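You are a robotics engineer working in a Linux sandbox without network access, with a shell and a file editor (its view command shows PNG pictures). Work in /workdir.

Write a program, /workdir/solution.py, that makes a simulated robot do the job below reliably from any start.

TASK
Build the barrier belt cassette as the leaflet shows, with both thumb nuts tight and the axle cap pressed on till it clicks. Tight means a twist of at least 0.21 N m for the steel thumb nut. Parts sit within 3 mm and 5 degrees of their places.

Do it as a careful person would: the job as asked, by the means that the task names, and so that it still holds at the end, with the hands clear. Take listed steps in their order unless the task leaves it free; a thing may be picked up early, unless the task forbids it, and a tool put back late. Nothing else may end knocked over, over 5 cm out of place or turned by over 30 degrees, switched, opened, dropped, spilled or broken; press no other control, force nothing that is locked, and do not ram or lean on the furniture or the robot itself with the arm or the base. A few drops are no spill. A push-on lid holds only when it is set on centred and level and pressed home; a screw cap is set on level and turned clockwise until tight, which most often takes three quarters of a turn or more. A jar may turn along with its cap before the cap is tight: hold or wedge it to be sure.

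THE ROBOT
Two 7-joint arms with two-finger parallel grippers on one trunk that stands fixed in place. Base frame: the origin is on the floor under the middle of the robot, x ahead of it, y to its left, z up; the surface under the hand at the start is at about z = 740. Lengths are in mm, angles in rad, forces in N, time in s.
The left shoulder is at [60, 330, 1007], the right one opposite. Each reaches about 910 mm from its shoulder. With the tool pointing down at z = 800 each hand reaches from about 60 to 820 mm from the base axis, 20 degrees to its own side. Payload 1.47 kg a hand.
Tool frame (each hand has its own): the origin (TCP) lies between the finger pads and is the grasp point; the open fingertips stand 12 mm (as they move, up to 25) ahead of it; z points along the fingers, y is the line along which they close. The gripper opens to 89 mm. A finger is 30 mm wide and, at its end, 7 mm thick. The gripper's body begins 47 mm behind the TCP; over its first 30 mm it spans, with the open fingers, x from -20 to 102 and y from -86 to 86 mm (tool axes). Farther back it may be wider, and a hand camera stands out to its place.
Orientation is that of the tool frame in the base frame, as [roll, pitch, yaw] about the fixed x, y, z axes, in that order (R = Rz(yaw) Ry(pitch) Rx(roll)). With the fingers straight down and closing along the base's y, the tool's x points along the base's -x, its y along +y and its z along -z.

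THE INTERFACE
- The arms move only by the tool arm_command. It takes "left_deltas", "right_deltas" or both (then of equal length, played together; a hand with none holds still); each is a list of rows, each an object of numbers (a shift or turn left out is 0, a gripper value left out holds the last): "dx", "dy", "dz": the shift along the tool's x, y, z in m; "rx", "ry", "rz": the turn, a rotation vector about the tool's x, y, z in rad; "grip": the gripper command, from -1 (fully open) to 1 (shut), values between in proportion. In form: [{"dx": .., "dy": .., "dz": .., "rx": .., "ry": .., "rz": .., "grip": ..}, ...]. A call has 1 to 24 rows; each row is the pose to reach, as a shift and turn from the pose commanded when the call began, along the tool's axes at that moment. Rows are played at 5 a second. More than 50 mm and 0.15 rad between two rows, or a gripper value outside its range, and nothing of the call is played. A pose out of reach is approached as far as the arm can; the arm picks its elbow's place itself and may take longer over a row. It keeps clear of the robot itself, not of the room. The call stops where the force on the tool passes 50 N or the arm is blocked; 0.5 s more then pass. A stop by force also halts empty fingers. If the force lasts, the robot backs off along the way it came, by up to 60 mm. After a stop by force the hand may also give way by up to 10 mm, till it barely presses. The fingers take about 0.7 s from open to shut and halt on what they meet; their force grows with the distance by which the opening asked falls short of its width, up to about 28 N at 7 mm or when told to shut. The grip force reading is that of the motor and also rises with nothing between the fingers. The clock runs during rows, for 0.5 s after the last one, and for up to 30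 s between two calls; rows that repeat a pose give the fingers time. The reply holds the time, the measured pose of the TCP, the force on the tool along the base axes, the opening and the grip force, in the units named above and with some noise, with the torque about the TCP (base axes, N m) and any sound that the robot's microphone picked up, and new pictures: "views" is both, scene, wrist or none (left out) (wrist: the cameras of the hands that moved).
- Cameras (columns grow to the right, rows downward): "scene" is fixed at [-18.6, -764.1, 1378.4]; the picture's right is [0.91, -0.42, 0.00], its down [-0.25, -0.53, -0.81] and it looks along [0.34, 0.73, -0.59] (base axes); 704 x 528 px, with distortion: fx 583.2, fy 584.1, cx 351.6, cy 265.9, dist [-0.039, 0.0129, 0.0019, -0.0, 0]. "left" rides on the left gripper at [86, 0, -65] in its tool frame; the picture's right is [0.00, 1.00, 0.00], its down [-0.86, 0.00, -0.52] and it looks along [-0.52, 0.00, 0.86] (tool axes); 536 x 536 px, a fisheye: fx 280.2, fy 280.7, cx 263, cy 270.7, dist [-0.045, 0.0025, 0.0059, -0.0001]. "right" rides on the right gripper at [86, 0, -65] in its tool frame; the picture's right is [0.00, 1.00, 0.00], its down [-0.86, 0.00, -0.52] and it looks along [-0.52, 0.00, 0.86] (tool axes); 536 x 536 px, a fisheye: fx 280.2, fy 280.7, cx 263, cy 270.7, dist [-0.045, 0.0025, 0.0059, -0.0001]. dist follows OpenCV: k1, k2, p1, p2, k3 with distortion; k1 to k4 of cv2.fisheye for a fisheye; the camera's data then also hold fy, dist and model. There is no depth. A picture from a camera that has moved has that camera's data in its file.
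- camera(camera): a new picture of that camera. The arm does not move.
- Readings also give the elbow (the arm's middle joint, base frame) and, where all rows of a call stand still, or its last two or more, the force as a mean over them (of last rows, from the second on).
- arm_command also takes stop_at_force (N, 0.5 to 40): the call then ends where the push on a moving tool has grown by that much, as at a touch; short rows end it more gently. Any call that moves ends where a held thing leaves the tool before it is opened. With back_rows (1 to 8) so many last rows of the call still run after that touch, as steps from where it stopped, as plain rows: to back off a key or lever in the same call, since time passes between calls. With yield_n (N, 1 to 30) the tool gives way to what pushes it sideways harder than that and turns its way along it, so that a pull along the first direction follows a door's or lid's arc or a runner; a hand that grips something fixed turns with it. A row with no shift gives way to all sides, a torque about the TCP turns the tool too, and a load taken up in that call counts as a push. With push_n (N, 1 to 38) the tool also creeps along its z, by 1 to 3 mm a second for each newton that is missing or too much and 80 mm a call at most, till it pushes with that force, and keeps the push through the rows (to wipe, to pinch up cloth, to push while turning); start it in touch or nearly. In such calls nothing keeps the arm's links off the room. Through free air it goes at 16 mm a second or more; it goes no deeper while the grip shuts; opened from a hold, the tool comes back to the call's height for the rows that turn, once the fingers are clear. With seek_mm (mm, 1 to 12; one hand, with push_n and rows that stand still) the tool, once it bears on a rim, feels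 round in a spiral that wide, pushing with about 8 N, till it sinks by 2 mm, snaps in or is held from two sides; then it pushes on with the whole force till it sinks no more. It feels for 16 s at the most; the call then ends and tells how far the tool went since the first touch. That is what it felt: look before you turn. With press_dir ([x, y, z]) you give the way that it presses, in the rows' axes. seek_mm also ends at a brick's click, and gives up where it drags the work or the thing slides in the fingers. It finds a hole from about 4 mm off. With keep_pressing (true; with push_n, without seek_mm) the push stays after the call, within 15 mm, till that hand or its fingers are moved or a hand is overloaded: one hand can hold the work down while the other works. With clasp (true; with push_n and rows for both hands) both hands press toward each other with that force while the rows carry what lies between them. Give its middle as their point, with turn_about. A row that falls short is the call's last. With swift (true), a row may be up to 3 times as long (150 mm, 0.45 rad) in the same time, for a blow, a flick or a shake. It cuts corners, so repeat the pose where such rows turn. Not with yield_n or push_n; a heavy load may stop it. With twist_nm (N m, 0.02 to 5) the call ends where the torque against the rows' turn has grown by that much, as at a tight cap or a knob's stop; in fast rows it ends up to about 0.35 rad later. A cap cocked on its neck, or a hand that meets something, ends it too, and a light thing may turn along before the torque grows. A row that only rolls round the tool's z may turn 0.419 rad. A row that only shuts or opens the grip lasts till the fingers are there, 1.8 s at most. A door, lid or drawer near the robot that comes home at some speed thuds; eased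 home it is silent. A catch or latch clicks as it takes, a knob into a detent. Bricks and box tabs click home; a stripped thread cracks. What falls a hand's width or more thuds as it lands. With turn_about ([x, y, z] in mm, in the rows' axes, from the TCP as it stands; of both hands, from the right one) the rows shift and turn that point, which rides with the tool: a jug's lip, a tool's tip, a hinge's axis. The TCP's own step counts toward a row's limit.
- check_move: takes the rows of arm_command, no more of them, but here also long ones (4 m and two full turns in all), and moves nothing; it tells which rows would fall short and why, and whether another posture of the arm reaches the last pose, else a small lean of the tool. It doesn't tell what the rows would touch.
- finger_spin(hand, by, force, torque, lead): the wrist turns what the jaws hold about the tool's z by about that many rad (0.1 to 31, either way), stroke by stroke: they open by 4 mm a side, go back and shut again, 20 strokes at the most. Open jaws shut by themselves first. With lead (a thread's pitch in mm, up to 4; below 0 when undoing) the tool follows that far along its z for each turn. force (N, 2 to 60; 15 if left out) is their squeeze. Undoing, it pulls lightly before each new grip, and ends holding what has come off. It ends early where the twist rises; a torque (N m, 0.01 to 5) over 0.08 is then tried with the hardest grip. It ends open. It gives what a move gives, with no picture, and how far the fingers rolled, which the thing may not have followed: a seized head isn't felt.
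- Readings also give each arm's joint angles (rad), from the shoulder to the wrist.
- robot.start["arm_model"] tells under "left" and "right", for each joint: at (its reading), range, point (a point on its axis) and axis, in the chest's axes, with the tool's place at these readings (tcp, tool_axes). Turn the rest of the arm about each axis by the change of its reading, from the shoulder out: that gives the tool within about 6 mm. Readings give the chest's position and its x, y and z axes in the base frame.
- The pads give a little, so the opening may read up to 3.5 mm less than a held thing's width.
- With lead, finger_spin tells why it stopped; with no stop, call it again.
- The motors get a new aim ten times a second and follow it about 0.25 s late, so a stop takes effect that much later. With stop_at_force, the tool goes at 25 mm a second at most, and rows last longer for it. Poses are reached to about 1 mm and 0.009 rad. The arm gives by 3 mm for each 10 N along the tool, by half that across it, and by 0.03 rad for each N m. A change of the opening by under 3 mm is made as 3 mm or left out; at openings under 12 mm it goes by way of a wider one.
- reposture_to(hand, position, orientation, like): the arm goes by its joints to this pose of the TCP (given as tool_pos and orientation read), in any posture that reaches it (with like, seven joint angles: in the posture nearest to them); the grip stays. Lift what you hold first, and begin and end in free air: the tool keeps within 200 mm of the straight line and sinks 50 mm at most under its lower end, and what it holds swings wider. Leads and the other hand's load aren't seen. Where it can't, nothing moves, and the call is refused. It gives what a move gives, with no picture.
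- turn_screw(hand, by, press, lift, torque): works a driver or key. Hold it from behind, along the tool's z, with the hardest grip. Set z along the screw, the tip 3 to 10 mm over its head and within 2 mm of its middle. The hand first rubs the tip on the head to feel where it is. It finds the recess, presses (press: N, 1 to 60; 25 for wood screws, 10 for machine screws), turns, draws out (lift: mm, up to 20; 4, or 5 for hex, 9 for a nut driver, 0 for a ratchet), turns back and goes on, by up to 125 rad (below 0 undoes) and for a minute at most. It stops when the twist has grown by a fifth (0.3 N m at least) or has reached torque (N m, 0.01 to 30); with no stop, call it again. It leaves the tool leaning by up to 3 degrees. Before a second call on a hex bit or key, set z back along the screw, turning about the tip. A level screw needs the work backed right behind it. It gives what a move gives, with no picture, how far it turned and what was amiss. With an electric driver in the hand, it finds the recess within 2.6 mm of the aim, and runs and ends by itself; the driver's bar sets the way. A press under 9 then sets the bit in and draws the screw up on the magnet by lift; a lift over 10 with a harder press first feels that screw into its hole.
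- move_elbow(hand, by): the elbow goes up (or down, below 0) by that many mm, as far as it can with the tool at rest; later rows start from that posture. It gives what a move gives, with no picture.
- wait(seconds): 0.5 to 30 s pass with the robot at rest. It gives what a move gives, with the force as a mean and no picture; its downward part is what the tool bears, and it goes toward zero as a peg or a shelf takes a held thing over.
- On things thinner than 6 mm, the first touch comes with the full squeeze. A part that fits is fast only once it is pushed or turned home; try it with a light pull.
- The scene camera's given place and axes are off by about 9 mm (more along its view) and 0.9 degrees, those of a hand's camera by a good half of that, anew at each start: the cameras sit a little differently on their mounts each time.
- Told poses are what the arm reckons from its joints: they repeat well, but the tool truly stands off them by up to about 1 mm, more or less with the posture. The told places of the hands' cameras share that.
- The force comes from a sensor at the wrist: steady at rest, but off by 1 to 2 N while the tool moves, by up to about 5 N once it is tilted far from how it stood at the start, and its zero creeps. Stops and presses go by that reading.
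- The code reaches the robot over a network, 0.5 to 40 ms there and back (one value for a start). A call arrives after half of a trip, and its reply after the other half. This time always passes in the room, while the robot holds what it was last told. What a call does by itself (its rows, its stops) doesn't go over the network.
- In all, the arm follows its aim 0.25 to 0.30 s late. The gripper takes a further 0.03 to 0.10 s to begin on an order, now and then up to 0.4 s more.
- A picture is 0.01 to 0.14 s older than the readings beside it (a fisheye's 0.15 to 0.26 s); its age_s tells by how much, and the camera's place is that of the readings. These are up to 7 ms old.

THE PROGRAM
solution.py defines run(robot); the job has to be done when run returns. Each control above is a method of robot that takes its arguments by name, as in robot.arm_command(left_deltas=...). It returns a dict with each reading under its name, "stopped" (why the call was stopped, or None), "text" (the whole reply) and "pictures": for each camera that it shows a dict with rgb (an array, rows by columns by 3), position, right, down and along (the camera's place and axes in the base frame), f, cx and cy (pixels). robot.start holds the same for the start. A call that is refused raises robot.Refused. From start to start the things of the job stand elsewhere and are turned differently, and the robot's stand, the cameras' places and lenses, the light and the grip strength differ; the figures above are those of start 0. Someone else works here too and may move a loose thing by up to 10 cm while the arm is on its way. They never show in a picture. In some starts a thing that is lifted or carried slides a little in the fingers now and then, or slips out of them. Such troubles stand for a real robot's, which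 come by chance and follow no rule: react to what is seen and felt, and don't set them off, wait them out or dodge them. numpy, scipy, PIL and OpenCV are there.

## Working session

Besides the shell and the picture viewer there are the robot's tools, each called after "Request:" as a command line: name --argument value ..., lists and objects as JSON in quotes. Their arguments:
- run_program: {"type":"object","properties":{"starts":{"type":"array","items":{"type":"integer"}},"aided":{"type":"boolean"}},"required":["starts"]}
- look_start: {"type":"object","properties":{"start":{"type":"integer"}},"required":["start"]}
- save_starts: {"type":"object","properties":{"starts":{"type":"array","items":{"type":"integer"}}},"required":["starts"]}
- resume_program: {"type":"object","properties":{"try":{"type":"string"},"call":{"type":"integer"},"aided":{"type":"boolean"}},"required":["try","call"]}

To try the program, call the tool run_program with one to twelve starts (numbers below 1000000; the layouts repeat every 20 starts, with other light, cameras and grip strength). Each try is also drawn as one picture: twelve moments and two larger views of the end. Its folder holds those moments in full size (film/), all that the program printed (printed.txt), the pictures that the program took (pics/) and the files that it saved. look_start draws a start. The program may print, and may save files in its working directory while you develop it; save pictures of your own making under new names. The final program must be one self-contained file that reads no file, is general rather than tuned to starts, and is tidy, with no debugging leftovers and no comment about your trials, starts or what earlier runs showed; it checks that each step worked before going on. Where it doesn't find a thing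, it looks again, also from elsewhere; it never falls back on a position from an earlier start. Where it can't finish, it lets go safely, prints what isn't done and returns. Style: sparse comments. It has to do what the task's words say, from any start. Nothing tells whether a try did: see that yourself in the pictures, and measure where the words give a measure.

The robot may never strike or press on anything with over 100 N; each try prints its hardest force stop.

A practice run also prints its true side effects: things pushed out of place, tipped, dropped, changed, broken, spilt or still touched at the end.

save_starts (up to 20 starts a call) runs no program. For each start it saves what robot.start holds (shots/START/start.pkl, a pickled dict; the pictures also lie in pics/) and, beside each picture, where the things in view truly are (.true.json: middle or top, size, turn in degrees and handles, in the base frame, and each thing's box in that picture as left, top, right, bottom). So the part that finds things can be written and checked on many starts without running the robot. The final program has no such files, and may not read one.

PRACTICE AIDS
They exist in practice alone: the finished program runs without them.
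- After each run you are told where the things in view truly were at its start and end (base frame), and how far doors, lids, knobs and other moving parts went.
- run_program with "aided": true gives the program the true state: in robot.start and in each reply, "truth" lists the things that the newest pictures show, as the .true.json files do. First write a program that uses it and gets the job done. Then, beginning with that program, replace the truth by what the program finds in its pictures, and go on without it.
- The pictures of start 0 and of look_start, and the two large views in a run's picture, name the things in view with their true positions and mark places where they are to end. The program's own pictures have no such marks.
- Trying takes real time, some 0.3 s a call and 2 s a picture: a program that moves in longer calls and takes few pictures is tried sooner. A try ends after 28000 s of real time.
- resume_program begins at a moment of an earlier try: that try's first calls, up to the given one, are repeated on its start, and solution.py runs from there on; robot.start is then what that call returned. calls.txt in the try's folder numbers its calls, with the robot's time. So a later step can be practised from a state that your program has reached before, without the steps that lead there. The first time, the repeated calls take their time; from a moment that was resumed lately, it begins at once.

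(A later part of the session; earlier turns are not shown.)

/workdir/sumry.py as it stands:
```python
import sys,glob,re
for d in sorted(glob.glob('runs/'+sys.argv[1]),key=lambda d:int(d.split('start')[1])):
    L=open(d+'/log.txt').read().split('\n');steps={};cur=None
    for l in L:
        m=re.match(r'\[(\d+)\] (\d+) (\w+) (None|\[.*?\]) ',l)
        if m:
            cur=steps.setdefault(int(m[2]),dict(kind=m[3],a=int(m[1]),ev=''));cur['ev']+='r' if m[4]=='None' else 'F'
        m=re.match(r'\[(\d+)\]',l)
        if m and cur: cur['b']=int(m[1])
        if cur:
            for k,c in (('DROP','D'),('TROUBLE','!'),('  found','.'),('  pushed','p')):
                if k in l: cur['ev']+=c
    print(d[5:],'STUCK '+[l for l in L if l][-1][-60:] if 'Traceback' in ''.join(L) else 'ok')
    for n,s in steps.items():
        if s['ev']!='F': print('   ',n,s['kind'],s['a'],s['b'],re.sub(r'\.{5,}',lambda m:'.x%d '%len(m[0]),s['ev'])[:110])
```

```bash
cd /workdir; python3 sumry.py '038*'; ./lg 038_start252 200 | tail -60
```

```text
038_start21 ok
    6 spool 214 268 F!.F
    7 bush 268 329 r.F
    15 lid 509 565 F!.F
    18 cap 617 797 FD!.r!.r.r.F
038_start36 STUCK <run_path>.Stuck: the nut is nowhere on the table
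    13 panel 399 474 F!.F!.F
    17 nut 556 1176 FD!.x9 r.F!.x16 
038_start106 ok
    0 pad 51 135 F!.F
    17 nut 549 611 r.F
    18 cap 611 710 FD!.r.F
038_start114 ok
    0 pad 51 100 F!
    15 lid 463 614 F!.r.r!.r.F
    16 nut 614 742 F!.r.r.F
    17 nut 742 873 FD!.r.r.F
038_start213 ok
    1 pad 82 174 F!.r.F
    18 cap 618 874 FD!.r!.r!.r.r.r.r.F
038_start222 ok
    1 pad 82 148 r.F
    18 cap 565 641 FD!.F
038_start252 STUCK un_path>.Stuck: the pad lies where the hand cannot get at it
    1 pad 82 268 r!.F!.r!.r!.r!.r!.
038_start270 ok
    17 nut 498 593 FD!.r.F
[127]     true brake pad [521.0, -43.0, 911.0] [903.0, 919.0] yaw 28.00 tilt 5
[129]   held [ 0.53  0.42  0.   -0.    0.01 -0.11] [0.26]
[129]   slid [ -1.49   0.37   1.96  -0.34  -1.67 -19.39] [1.]
[129]   trouble it has turned in the fingers (523.3 -46.2 199.1 @-25.1) 21.60 [0.46 0.17 0.49]
[130]     true brake pad [521.0, -43.0, 912.0] [904.0, 920.0] yaw 28.00 tilt 5
[132]   held [ 0.6  -0.33  0.    0.01  0.   -0.1 ] [0.3]
[132]   slid [ -1.6   -0.29   2.     0.68  -2.27 -18.85] [1.]
[132]   trouble it has turned in the fingers (523.3 -45.7 200.0 @-25.1) 21.60 [-0.01  0.08  0.31]
[132]   TROUBLE it has turned in the fingers (523.3 -45.7 200.0 @-25.1) 21.60 [ 0.   0.1 -0.3]
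[133]     true brake pad [521.0, -43.0, 912.0] [904.0, 920.0] yaw 28.00 tilt 5
[134]   set down (440.0 -180.0 0.0 @-0.0) (437.3 -177.0 34.7 @147.0)
[135]     true brake pad [449.0, -156.0, 971.0] [963.0, 980.0] yaw -130.00 tilt 10
[136]     true brake pad [439.0, -179.0, 972.0] [965.0, 980.0] yaw -160.00 tilt 5
[137]     true brake pad [439.0, -179.0, 972.0] [964.0, 980.0] yaw -160.00 tilt 5
[139]     > arm_command heard: thud stopped in row 1 (right hand): the held thing left the tool
[139]   touched 221.32 [-0.17  0.04 -0.33]
[139]   back off it slipped (437.0 -176.8 256.0 @146.8) 0.00
[155]   base (448.0 -19.9 -0.5 @-166.6) 0.80 (448.0 -19.9 -0.6 @-166.6)
[155]   seated (0.8 0.3 -5.5 @0.2) 1.00 0.00
[155]   seated (0.3 0.5 -0.9 @0.1) 0.63 0.00
[169]   base (447.8 -20.4 -0.3 @-166.9) 0.62 (447.9 -20.4 -0.3 @-166.8)
[169]   found pad [456.03  12.36  17.71] up [-0.7  -0.71  0.  ] 1.07 [ 1.    0.84  1.    1.    4.    1.   11.53  1.  ]
[169]   rescue right -199.13 (476.1 -7.3 34.9 @135.6) tilt -15.00 width 13.50 rest [-1. -0.  0.] push None room -2.94
[169] 1 pad None right (460.8 17.2 17.7 @-134.4) 270.90
[173]   TROUBLE the way to it is blocked (476.4 -6.9 95.2 @135.6) 21.20 [ 0.9 -0.6 -1.1]
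[192]   base (447.8 -20.6 -0.2 @-166.9) 0.62 (447.8 -20.6 -0.2 @-166.9)
[192]   seated (0.2 -0.8 -4.1 @-0.1) 0.89 0.00
[192]   seated (0.5 -0.4 -1.1 @0.5) 0.66 0.00
[192]   seated (-0.8 0.6 -3.1 @-0.2) 0.64 0.00
[192]   seated (-0.5 0.4 -1.0 @0.2) 0.66 0.00
[192]   found pad [455.9   12.23  17.71] up [-0.7  -0.71  0.  ] 1.07 [ 1.    0.85  1.    1.    4.    1.   11.46  1.  ]
[192]   rescue left -207.11 (475.9 -7.4 34.9 @135.5) tilt -15.00 width 13.50 rest [-1.  0.  0.] push None room -2.89
[192] 1 pad None left (460.6 17.0 17.7 @-134.5) 327.70
[197]   TROUBLE the way to it is blocked (477.0 -7.0 52.0 @135.5) 21.60 [0.  0.3 0.5]
[217]   base (447.5 -20.8 0.0 @-166.7) 0.66 (447.5 -20.8 0.0 @-166.7)
[217]   seated (0.7 -0.4 -2.8 @0.6) 0.87 0.00
[217]   seated (0.4 0.7 -2.5 @0.2) 0.76 0.00
[217]   seated (-0.4 -0.5 -2.1 @-0.3) 0.80 0.00
[217]   seated (0.7 -1.0 -4.7 @0.7) 0.89 0.00
[217]   found pad [455.75  11.84  17.71] up [-0.71 -0.7   0.  ] 1.06 [ 0.99  0.99  1.    1.    4.    1.   11.87  1.  ]
[217]   rescue left -259.73 (475.5 -8.2 34.9 @134.6) tilt -15.00 width 13.50 rest [-1. -0.  0.] push None room -2.52
[217] 1 pad None left (460.6 16.6 17.7 @-135.4) 393.80
[222]   TROUBLE the way to it is blocked (476.5 -8.4 51.9 @134.6) 21.20 [0.1 0.2 1.3]
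[242]   base (447.2 -20.8 0.1 @-166.8) 0.70 (447.2 -20.8 0.1 @-166.9)
[242]   seated (0.5 -0.7 -2.2 @0.7) 0.79 0.00
[242]   seated (0.4 0.6 -2.3 @-0.5) 0.83 0.00
[242]   seated (-0.8 -0.7 -3.2 @-0.0) 0.84 0.00
[242]   seated (0.5 -1.0 -4.9 @0.7) 0.83 0.00
[242]   found pad [455.68  11.93  17.71] up [-0.71 -0.7   0.  ] 1.06 [ 0.99  0.98  1.    1.    4.    1.   11.73  1.  ]
[242]   rescue right -280.50 (475.4 -8.1 34.9 @134.5) tilt -15.00 width 13.50 rest [-1. -0.  0.] push None room -2.75
[242] 1 pad None right (460.5 16.7 17.7 @-135.5) 456.10
[248]   TROUBLE the way to it is blocked (476.4 -8.4 54.6 @134.6) 21.60 [ 2.1  0.7 -1.8]
[268]   base (447.3 -20.3 0.2 @-166.9) 0.61 (447.3 -20.2 0.2 @-166.8)
[268]   seated (0.5 -0.6 -4.5 @0.0) 0.89 0.00
[268]   seated (0.6 -0.4 -0.7 @0.5) 0.53 0.00
[268]   seated (-0.9 1.0 -3.5 @-0.2) 0.64 0.00
[268]   seated (-0.0 0.8 -3.0 @0.4) 0.48 0.00
[268]   found pad [455.41  12.5   17.71] up [-0.7  -0.71  0.  ] 1.07 [ 1.    0.85  1.    1.    4.    1.   11.45  1.  ]
[268] Traceback (most recent call last):
<run_path>.Stuck: the pad lies where the hand cannot get at it
```

```bash
cd /workdir; ./lg 038_start252 200 | awk -F'[][]' '$2>=50 && $2<=129' | cut -c1-190; ./tr 038_start36 556 | head -50;  ./tr 038_start213 618; ./tr 038_start114 460; ./tr 038_start21 617
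```

```text
[51] calibrated left [ 0.    7.91  4.47  0.63 -0.54  0.16] (448.1 -20.3 0.0 @-166.7) 0.77
[51]   room 22.94
[51] 0 pad [25.  0.] right (370.9 -403.6 0.0 @117.8) 74.20
[57]   follow (371.7 -402.9 0.0 @117.0) 1.00 0.99
[60]   follow (371.6 -402.9 -0.1 @117.5) 1.00 1.00
[62]   gripped 23.20 [ 0.  -0.1  0.6]
[64]     true brake pad [372.0, -403.0, 912.0] [905.0, 919.0] yaw -63.00 tilt 0
[65]     true brake pad [394.0, -73.0, 911.0] [904.0, 918.0] yaw 11.00 tilt 0
[67]   held [ 0.19  0.1   0.03  0.   -0.09  0.02] [0.97]
[67]   base (448.6 -19.8 0.0 @-166.6) 0.77 (448.6 -19.8 0.1 @-166.6)
[68]     true brake pad [422.0, -27.0, 896.0] [889.0, 903.0] yaw 13.00 tilt 0
[74]   seat [ 0.3  -0.21 -0.42  0.02 -0.14  0.06] [0.79]
[77]   tap 0 0 3.60 12.67 0.01 F [ 0.08 -0.39 -2.62]
[82]   base (448.1 -19.7 0.2 @-166.5) 0.80 (448.1 -19.7 0.3 @-166.5)
[82]   seated (-0.3 -0.6 -0.0 @-0.3) 0.78 1.00
[82]   room -3.20
[82]   rescue right 101.75 (483.2 -124.6 27.5 @178.2) tilt -0.00 width 19.62 rest [0. 0. 1.] push None room 11.63
[82] 1 pad None right (479.6 -124.5 0.0 @178.2) 130.90
[91]   gripped 0.00 [ 0.2  0.  -0.1]
[91]   TROUBLE the grip missed (482.2 -124.8 27.1 @178.3) 0.00 [ 0.2  0.  -0.1]
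[111]   base (447.7 -19.4 -0.1 @-166.5) 0.72 (447.7 -19.4 -0.1 @-166.5)
[111]   seated (0.6 0.7 -2.9 @-0.4) 0.91 0.00
[111]   seated (0.2 0.1 0.4 @0.3) 0.87 0.00
[111]   found pad [ 471.8  -175.42    6.75] up [-0.  0.  1.] 1.07 [ 1.    0.98  1.    1.    4.    1.   -0.74  1.  ]
[111]   room 30.85
[111] 1 pad [-25.   0.] right (471.8 -175.4 0.0 @-4.9) 179.80
[115]   follow (471.7 -175.4 0.0 @-5.1) 1.00 1.00
[118]   follow (472.3 -175.4 -0.1 @-5.0) 1.00 1.00
[120]   gripped 23.20 [0.  0.2 0.3]
[122]     true brake pad [472.0, -175.0, 912.0] [905.0, 919.0] yaw 175.00 tilt 0
[123]     true brake pad [518.0, -53.0, 911.0] [903.0, 919.0] yaw 13.00 tilt 5
[124]     true brake pad [521.0, -43.0, 911.0] [903.0, 919.0] yaw 28.00 tilt 5
[126]   held [ 0.28  0.25  0.   -0.    0.01 -0.09] [0.3]
[126]   slid [ -1.39   0.28   1.85  -0.13  -1.9  -19.21] [1.]
[126]   trouble it has turned in the fingers (523.3 -46.2 199.1 @-25.1) 21.60 [0.27 0.34 0.77]
[127]     true brake pad [521.0, -43.0, 911.0] [903.0, 919.0] yaw 28.00 tilt 5
[129]   held [ 0.53  0.42  0.   -0.    0.01 -0.11] [0.26]
[129]   slid [ -1.49   0.37   1.96  -0.34  -1.67 -19.39] [1.]
[129]   trouble it has turned in the fingers (523.3 -46.2 199.1 @-25.1) 21.60 [0.46 0.17 0.49]
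== runs/038_start36
[570]   DROP nut (371.7 -66.9 193.2 @130.0) (-55.3 -19.7 192.8 @-127.2)
[572]   trouble dropped (371.6 -66.8 193.3 @130.1) 0.00 [-0.44 -0.11 -0.5 ]
[572]   TROUBLE dropped (371.6 -66.8 193.3 @130.1) 0.00 [-0.2  0.4  0.5]
[606]   found nut [605.23  99.38  13.73] up [ 0.86 -0.18  0.47] 0.39 [ 0.48  0.76  1.    1.    4.    0.   -4.31  0.52]
[621]   found nut [614.2  -24.51  16.7 ] up [-0.89 -0.03 -0.46] 0.35 [ 0.45  0.92  1.    1.    4.    0.   -6.47  0.47]
[651]   found nut [614.62 -87.43  14.21] up [ 0.93 -0.17  0.33] 0.44 [ 0.54  0.93  1.    1.    4.    0.   -5.73  0.54]
[682]   found nut [616.19 -84.47  14.23] up [-1.   -0.04 -0.  ] 0.47 [ 0.5   0.92  1.    1.    4.    1.   -3.86  0.58]
[710]   found nut [616.47 -88.75  14.23] up [-1.    0.05 -0.  ] 0.45 [ 0.47  0.9   1.    1.    4.    1.   -5.27  0.6 ]
[724]   found nut [ 177.35 -457.66   16.09] up [ 0.95  0.05 -0.31] 0.33 [ 0.39  0.77  1.    1.    4.    0.   -1.94  0.6 ]
[754]   found nut [608.45  82.92  14.23] up [-1.   -0.06 -0.  ] 0.37 [0.39 0.88 1.   1.   4.   1.   1.75 0.55]
[769]   found nut [371.8  100.1   14.23] up [-0.3   0.96  0.  ] 0.15 [0.24 0.11 1.   1.   4.   1.   4.14 0.96]
[799]   found nut [366.23 -68.85 119.72] up [ 0. -0.  1.] 0.91 [  0.84   0.82   1.     1.     4.     1.   111.42   0.99]
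[799]   rescue right 104.43 (373.3 -72.6 141.4 @-28.0) tilt -0.00 width 29.00 rest [-0. -0.  1.] push None room 5.79
[808]   set down (480.0 -440.0 0.0 @17.5) (483.5 -433.4 29.9 @62.0)
[814]   touched -0.28 [-0.26  0.36  0.4 ]
[834]   found nut [ 479.71 -440.17    8.3 ] up [ 0. -0.  1.] 0.99 [ 0.91  0.88  1.    1.    4.    1.   -0.37  1.  ]
[846]     > arm_command heard: thud stopped in row 8 (right hand): the held thing left the tool
[846]   trouble it did not get to the cassette (476.0 -348.1 192.9 @-165.7) 0.00 [-0.17 -0.56  0.4 ]
[846]   TROUBLE it did not get to the cassette (476.0 -348.1 192.9 @-165.7) 0.00 [-0.3  0.5 -0.4]
[849]     > arm_command heard: thud, thud
[879]   found nut [ 620.47 -236.94   14.23] up [0.51 0.86 0.  ] 0.39 [ 0.4   0.84  1.    1.    4.    1.   -1.14  0.64]
[907]   found nut [616.25 -81.61  14.23] up [-1.   -0.04 -0.  ] 0.45 [ 0.48  0.92  1.    1.    4.    1.   -3.54  0.55]
[922]   found nut [606.75  91.48  16.26] up [-0.95 -0.01 -0.3 ] 0.38 [0.46 0.82 1.   1.   4.   0.   5.56 0.54]
[953]   found nut [616.22 -84.24  14.23] up [-1.   -0.02 -0.  ] 0.45 [ 0.48  0.91  1.    1.    4.    1.   -3.9   0.57]
[981]   found nut [611.59 -91.59  14.35] up [ 0.92 -0.18  0.34] 0.44 [0.52 0.89 1.   1.   4.   0.   0.87 0.61]
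[1011]   found nut [606.99  91.34  16.2 ] up [-0.96 -0.02 -0.29] 0.36 [0.44 0.84 1.   1.   4.   0.   5.24 0.55]
[1026]   found nut [ 392.39 -236.8    26.23] up [ 0.42  0.91 -0.  ] 0.23 [ 0.48  0.11  1.    1.    2.    1.   13.66  0.96]
[1042]   found nut [ 176.46 -457.91   13.89] up [-0.9  -0.09  0.42] 0.25 [ 0.31  0.85  1.    1.    4.    0.   -5.26  0.51]
[1057]   found nut [174.69 464.74  14.23] up [-0.6 -0.8 -0. ] 0.25 [ 0.24  0.82  1.    1.    4.    1.   -4.14  0.55]
[1073]   found nut [ 374.48 -702.3    16.15] up [-0.03  0.95 -0.31] 0.33 [ 0.44  0.98  1.    1.    3.    0.   -2.14  0.43]
[1087]   found nut [ 458.69 -703.34   15.6 ] up [-0.    0.98 -0.19] 0.18 [ 0.25  1.    1.    1.    4.    0.   -2.45  0.33]
[1102]   found nut [601.55 138.7   16.29] up [-0.75  0.06 -0.66] 0.35 [0.44 0.91 1.   1.   3.   0.   2.34 0.6 ]
[1117]   found nut [606.04 137.75  16.44] up [-0.94 -0.03 -0.33] 0.36 [0.41 0.83 1.   1.   4.   0.   0.86 0.68]
[1147]   found nut [ 615.82 -236.17   16.67] up [-0.83 -0.01 -0.56] 0.44 [0.5  0.82 1.   1.   4.   0.   0.91 0.68]
[1161]   found nut [ 179.94 -645.31   15.95] up [ 0.71  0.01 -0.7 ] 0.23 [ 0.3   0.86  1.    1.    4.    0.   -6.35  0.42]
[1176]   found nut [179.77 464.26  16.49] up [ 0.79 -0.01 -0.61] 0.28 [ 0.34  0.65  1.    1.    4.    0.   -5.16  0.61]
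    raise Stuck(f'the {kind} is nowhere on the table')
<run_path>.Stuck: the nut is nowhere on the table

== runs/038_start213
[632]   DROP cap (427.5 -182.6 191.3 @104.5) (-85.3 31.3 191.5 @-13.7)
[633]     > arm_command heard: thud
[634]   trouble dropped (427.5 -183.0 191.3 @104.2) 0.00 [-0.22  0.05  0.5 ]
[634]   TROUBLE dropped (427.5 -183.0 191.3 @104.2) 0.00 [-0.1  0.2 -0.5]
[653]   found cap [ 377.95 -188.1    10.25] up [0.98 0.19 0.  ] 0.81 [0.77 0.94 1.   1.   3.   1.   0.23 1.  ]
[653]   rescue right 26.97 (377.4 -192.0 41.5 @-79.0) tilt 15.00 width 14.50 rest [1. 0. 0.] push None room 3.63
[657]   TROUBLE the way to it is blocked (377.6 -193.0 147.3 @-79.0) 22.30 [-0.8 -0.9  1.4]
[676]   found cap [ 378.3  -188.48   10.25] up [0.99 0.16 0.  ] 0.79 [0.75 0.93 1.   1.   3.   1.   0.46 1.  ]
[676]   rescue right 14.43 (380.4 -209.6 31.4 @-81.0) tilt 45.00 width 14.50 rest [ 1. -0.  0.] push None room 12.18
[684]     > arm_command stopped in row 2 (right hand): the held thing left the tool
[684]   TROUBLE the grip missed (381.3 -211.1 33.3 @-81.1) 0.00 [ 0.3 -0.3  1.4]
[704]   found cap [ 380.09 -182.29   11.75] up [ 0.33  0.48 -0.81] 0.90 [ 0.92  0.98  1.    1.    3.    0.   -2.13  1.  ]
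[704]   rescue right 18.30 (377.0 -186.8 39.9 @-124.2) tilt 15.00 width 21.19 rest [-0.72 -0.69 -0.  ] push None room 0.86
[714]   set down (395.2 -387.0 10.6 @55.8) (385.4 -401.5 22.6 @-124.2)
[719]   touched 0.89 [ 0.24 -0.41 -0.78]
[739]   found cap [ 396.82 -381.77   10.16] up [-0.12 -0.2  -0.97] 0.64 [ 0.62  0.8   1.    1.    4.    0.   -4.22  1.  ]
[739]   rescue right 71.68 (389.1 -394.8 27.9 @-120.6) tilt 60.00 width 21.19 rest [-0.92 -0.4   0.  ] push None room 46.83
[749]   set down (472.6 -244.2 10.5 @29.4) (468.0 -246.8 29.4 @29.4)
[755]   touched 3.73 [-0.4   0.52 -0.3 ]
[775]   found cap [ 477.12 -246.13    8.5 ] up [ 0.  0. -1.] 1.02 [ 0.95  0.9   1.    1.    4.    1.   -0.95  1.  ]
[775]   rescue right 56.90 (470.0 -263.7 26.1 @-112.2) tilt 60.00 width 21.22 rest [-0.98 -0.18 -0.  ] push None room 12.38
[785]   set down (488.4 -238.8 10.6 @-172.2) (497.6 -237.6 29.2 @-172.2)
[790]   touched -0.19 [-0.06 -0.21  0.04]
[810]   found cap [ 480.37 -241.38   10.25] up [-0.99 -0.12  0.  ] 0.76 [0.7  0.94 1.   1.   4.   1.   0.17 1.  ]
[810]   rescue left 67.93 (464.4 -243.3 26.0 @-173.1) tilt 60.00 width 21.19 rest [-0. -0.  1.] push None room 18.31
[821]   set down (500.0 60.0 0.0 @36.9) (512.4 69.3 24.9 @-143.1)
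[826]   touched 0.38 [-0.18  1.42  0.57]
[846]   found cap [500.28  59.48   8.5 ] up [0. 0. 1.] 0.90 [ 0.83  0.98  1.    1.    4.    1.   -1.07  1.  ]
[874]   seated (0.2 -0.5 0.5 @-0.0) 1.00 1.00
== runs/038_start114
[472]   TROUBLE it is no longer there (524.2 144.4 58.3 @100.4) 41.10 [ 0.  -0.6 -0.3]
[492]   found lid [500.07  94.12  10.  ] up [-0.  0. -1.] 1.04 [ 0.97  0.83  1.    1.    4.    1.   -6.06  0.99]
[492]   rescue right 73.79 (493.4 98.5 30.9 @146.6) tilt 45.00 width 31.42 rest [ 0.71  0.71 -0.  ] push None room 32.59
[505]   set down (500.6 -110.0 80.6 @86.6) (501.5 -95.2 88.7 @-93.4)
[511]   touched 3.68 [ 0.95 -0.93  0.32]
[530]   found lid [ 549.95 -123.65   60.01] up [0.04 1.   0.  ] 0.85 [ 0.78  0.88  1.    1.    4.    1.   -0.83  1.  ]
[530]   rescue right 87.40 (550.6 -107.0 71.8 @-92.1) tilt -30.00 width 31.40 rest [-0. -0.  1.] push None room 26.60
[534]   TROUBLE the way to it is blocked (550.4 -107.5 135.6 @-92.2) 39.60 [-0.3  0.1 -0.5]
[553]   found lid [ 550.01 -123.56   60.01] up [0.03 1.   0.  ] 0.78 [ 0.71  0.87  1.    1.    4.    1.   -0.61  1.  ]
[553]   rescue left 70.32 (550.8 -99.3 67.2 @88.0) tilt 45.00 width 31.40 rest [ 0. -0.  1.] push None room 25.83
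[564]   set down (560.0 260.0 0.0 @-122.0) (564.1 266.6 33.6 @-122.0)
[570]   touched 1.03 [ 0.96  0.22 -0.4 ]
[590]   found lid [559.77 259.5   10.  ] up [ 0. -0.  1.] 0.93 [ 0.86  0.98  1.    1.    4.    1.   -0.12  1.  ]
[626]     > arm_command heard: thud stopped in row 5 (left hand): the held thing left the tool
[626]   TROUBLE it did not come up (495.7 6.9 193.4 @30.1) 0.00 [0.8 0.  0. ]
[645]   found nut [462.97   4.36   8.3 ] up [-0.  0. -1.] 1.00 [ 0.93  0.88  1.    1.    4.    1.   -0.13  1.  ]
[645]   rescue left 56.07 (466.6 18.3 27.4 @75.4) tilt 60.00 width 29.00 rest [-0.61  0.8   0.  ] push None room 27.70
[656]   set down (477.9 252.0 14.5 @75.4) (475.2 241.6 28.5 @75.4)
[661]   touched 0.43 [-0.78 -0.92 -1.28]
[681]   found nut [482.48 259.17  14.23] up [0.25 0.97 0.  ] 0.74 [0.68 0.75 1.   1.   4.   1.   0.44 1.  ]
[681]   rescue left 88.64 (487.1 276.7 30.8 @-104.7) tilt -30.00 width 29.00 rest [-0. -0.  1.] push None room 50.00
[692]   set down (480.0 280.0 0.0 @-104.7) (475.9 264.4 26.6 @-104.7)
[697]   touched -0.09 [ 2.72  1.81 -0.9 ]
[717]   found nut [480.36 279.28   8.3 ] up [-0.  0.  1.] 0.98 [ 0.91  0.89  1.    1.    4.    1.   -0.67  1.  ]
[754]   DROP nut (480.2 278.0 192.8 @-94.9) (-211.5 -324.2 192.6 @76.2)
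[755]     > arm_command heard: thud
[756]   trouble dropped (480.2 278.4 192.7 @-94.8) 0.00 [-0.41  1.04 -0.2 ]
[756]   TROUBLE dropped (480.2 278.4 192.7 @-94.8) 0.00 [ 1.  -0.5  0.2]
[775]   found nut [446.37 239.07   8.3 ] up [-0. -0. -1.] 0.97 [0.9  0.89 1.   1.   4.   1.   0.12 1.  ]
[775]   rescue left 55.29 (443.6 253.2 27.4 @101.0) tilt 60.00 width 29.02 rest [-0.24  0.97 -0.  ] push None room 9.64
[786]   set down (477.3 252.2 14.5 @71.0) (473.9 242.3 29.5 @71.0)
[791]   touched -0.03 [-0.48 -1.21 -1.68]
[811]   found nut [485.96 258.75  14.23] up [0.32 0.95 0.  ] 0.80 [0.74 0.76 1.   1.   4.   1.   0.13 1.  ]
[811]   rescue left 89.12 (491.8 275.9 30.8 @-108.9) tilt -30.00 width 29.00 rest [-0.  0.  1.] push None room 50.00
[822]   set down (500.0 320.0 0.0 @-108.9) (494.6 304.2 26.1 @-108.9)
[827]   touched 1.40 [ 2.4   1.8  -1.04]
[847]   found nut [500.04 319.79   8.3 ] up [-0.  0.  1.] 0.99 [ 0.92  0.89  1.    1.    4.    1.   -0.46  1.  ]
[903]   seated (0.0 0.1 0.8 @-0.0) 0.84 1.00
== runs/038_start21
[631]   DROP cap (445.5 -16.2 192.8 @-137.1) (70.3 39.9 192.6 @29.5)
[632]     > arm_command heard: thud
[633]   trouble dropped (445.3 -16.4 192.7 @-137.1) 0.00 [-0.33 -1.26  0.5 ]
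[633]   TROUBLE dropped (445.3 -16.4 192.7 @-137.1) 0.00 [-1.1  0.7 -0.5]
[666]   found cap [292.15 124.65  10.25] up [ 0.96 -0.27 -0.  ] 0.82 [ 0.75  0.98  1.    1.    4.    1.   -0.11  1.  ]
[666]   rescue right 33.81 (289.9 121.4 41.5 @-105.9) tilt 15.00 width 14.50 rest [ 1.  0. -0.] push None room 7.07
[676]     > arm_command heard: thud stopped in row 10 (right hand): the held thing left the tool
[676]   TROUBLE it did not come up (289.8 121.3 205.8 @-105.7) 0.00 [-1.5  0.5 -0.6]
[695]   found cap [261.36 131.28  10.25] up [-0.61  0.79  0.  ] 0.84 [0.78 0.96 1.   1.   4.   1.   0.12 1.  ]
[695]   rescue left 33.53 (258.9 127.8 42.7 @37.6) tilt -15.00 width 14.50 rest [ 1. -0.  0.] push None room 6.06
[706]   set down (345.2 -6.7 10.2 @-52.4) (337.7 -3.4 43.0 @37.6)
[711]   touched -0.10 [-0.32  0.88 -0.54]
[731]   found cap [340.62  -2.65  10.25] up [-0.62  0.78  0.  ] 0.80 [0.74 0.95 1.   1.   4.   1.   0.61 1.  ]
[731]   rescue right 74.40 (332.5 7.6 30.4 @-51.6) tilt -30.00 width 21.19 rest [ 0. -0.  1.] push None room 34.44
[743]   set down (340.0 -0.0 0.0 @158.4) (321.4 7.4 21.6 @158.4)
[749]   touched 0.11 [-0.14 -1.36 -0.04]
[769]   found cap [341.68   0.13   8.5 ] up [-0.  0.  1.] 0.89 [ 0.82  0.98  1.    1.    4.    1.   -0.52  1.  ]
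[797]   seated (0.1 -0.0 0.8 @-0.0) 0.94 1.00
```

```bash
cd /workdir && ls && wc -l src/*.py && python3 final.py
```

```text
base3.json
bench7.pkl
build.py
cal7.pkl
cand.pkl
cases.py
check.py
crop.py
ed.py
final.py
final_v1.py
fitlab.py
geo.py
he3.json
kin.py
lab.py
lab2.py
lab3.py
lg
m1.py
m2.py
m2b.py
m3.py
m4.json
m4.py
m5.json
m5.py
mini.py
mkstate.py
p.py
pics
runs
sheet.py
shots
slides.py
solution.py
src
src_025
src_029
src_030
start0
sumry.py
t1.py
t10.py
t11.py
t12.py
t13.py
t14.py
t15.py
t16.py
t17.py
t18.py
t19.py
t2.py
t20.py
t21.py
t22.py
t23.py
t24.py
t25.py
t26.py
t27.py
t28.py
t29.py
t3.py
t30.py
t31.py
t32.py
t33.py
t34.py
t35.py
t36.py
t37.py
t38.py
t39.py
t4.py
t40.py
t41.py
t42.py
t5.py
t50.py
t51.py
t52.py
t53.py
t54.py
t55.py
t56.py
t57.py
t58.py
t59.py
t6.py
t60.py
t61.py
t62.py
t63.py
t64.py
t65.py
t66.py
t67.py
t7.py
t8.py
t9.py
tb
top.py
tr
truth20.json
v
   102 src/a_core.py
   245 src/b_shapes.py
   227 src/b_vision.py
   185 src/c_arm.py
   273 src/d_bench.py
   280 src/d_search.py
   120 src/dev.py
    34 src/dev_gather.py
   644 src/e_job.py
  2110 total
1923 lines; over 120: 0 max 120 False
```

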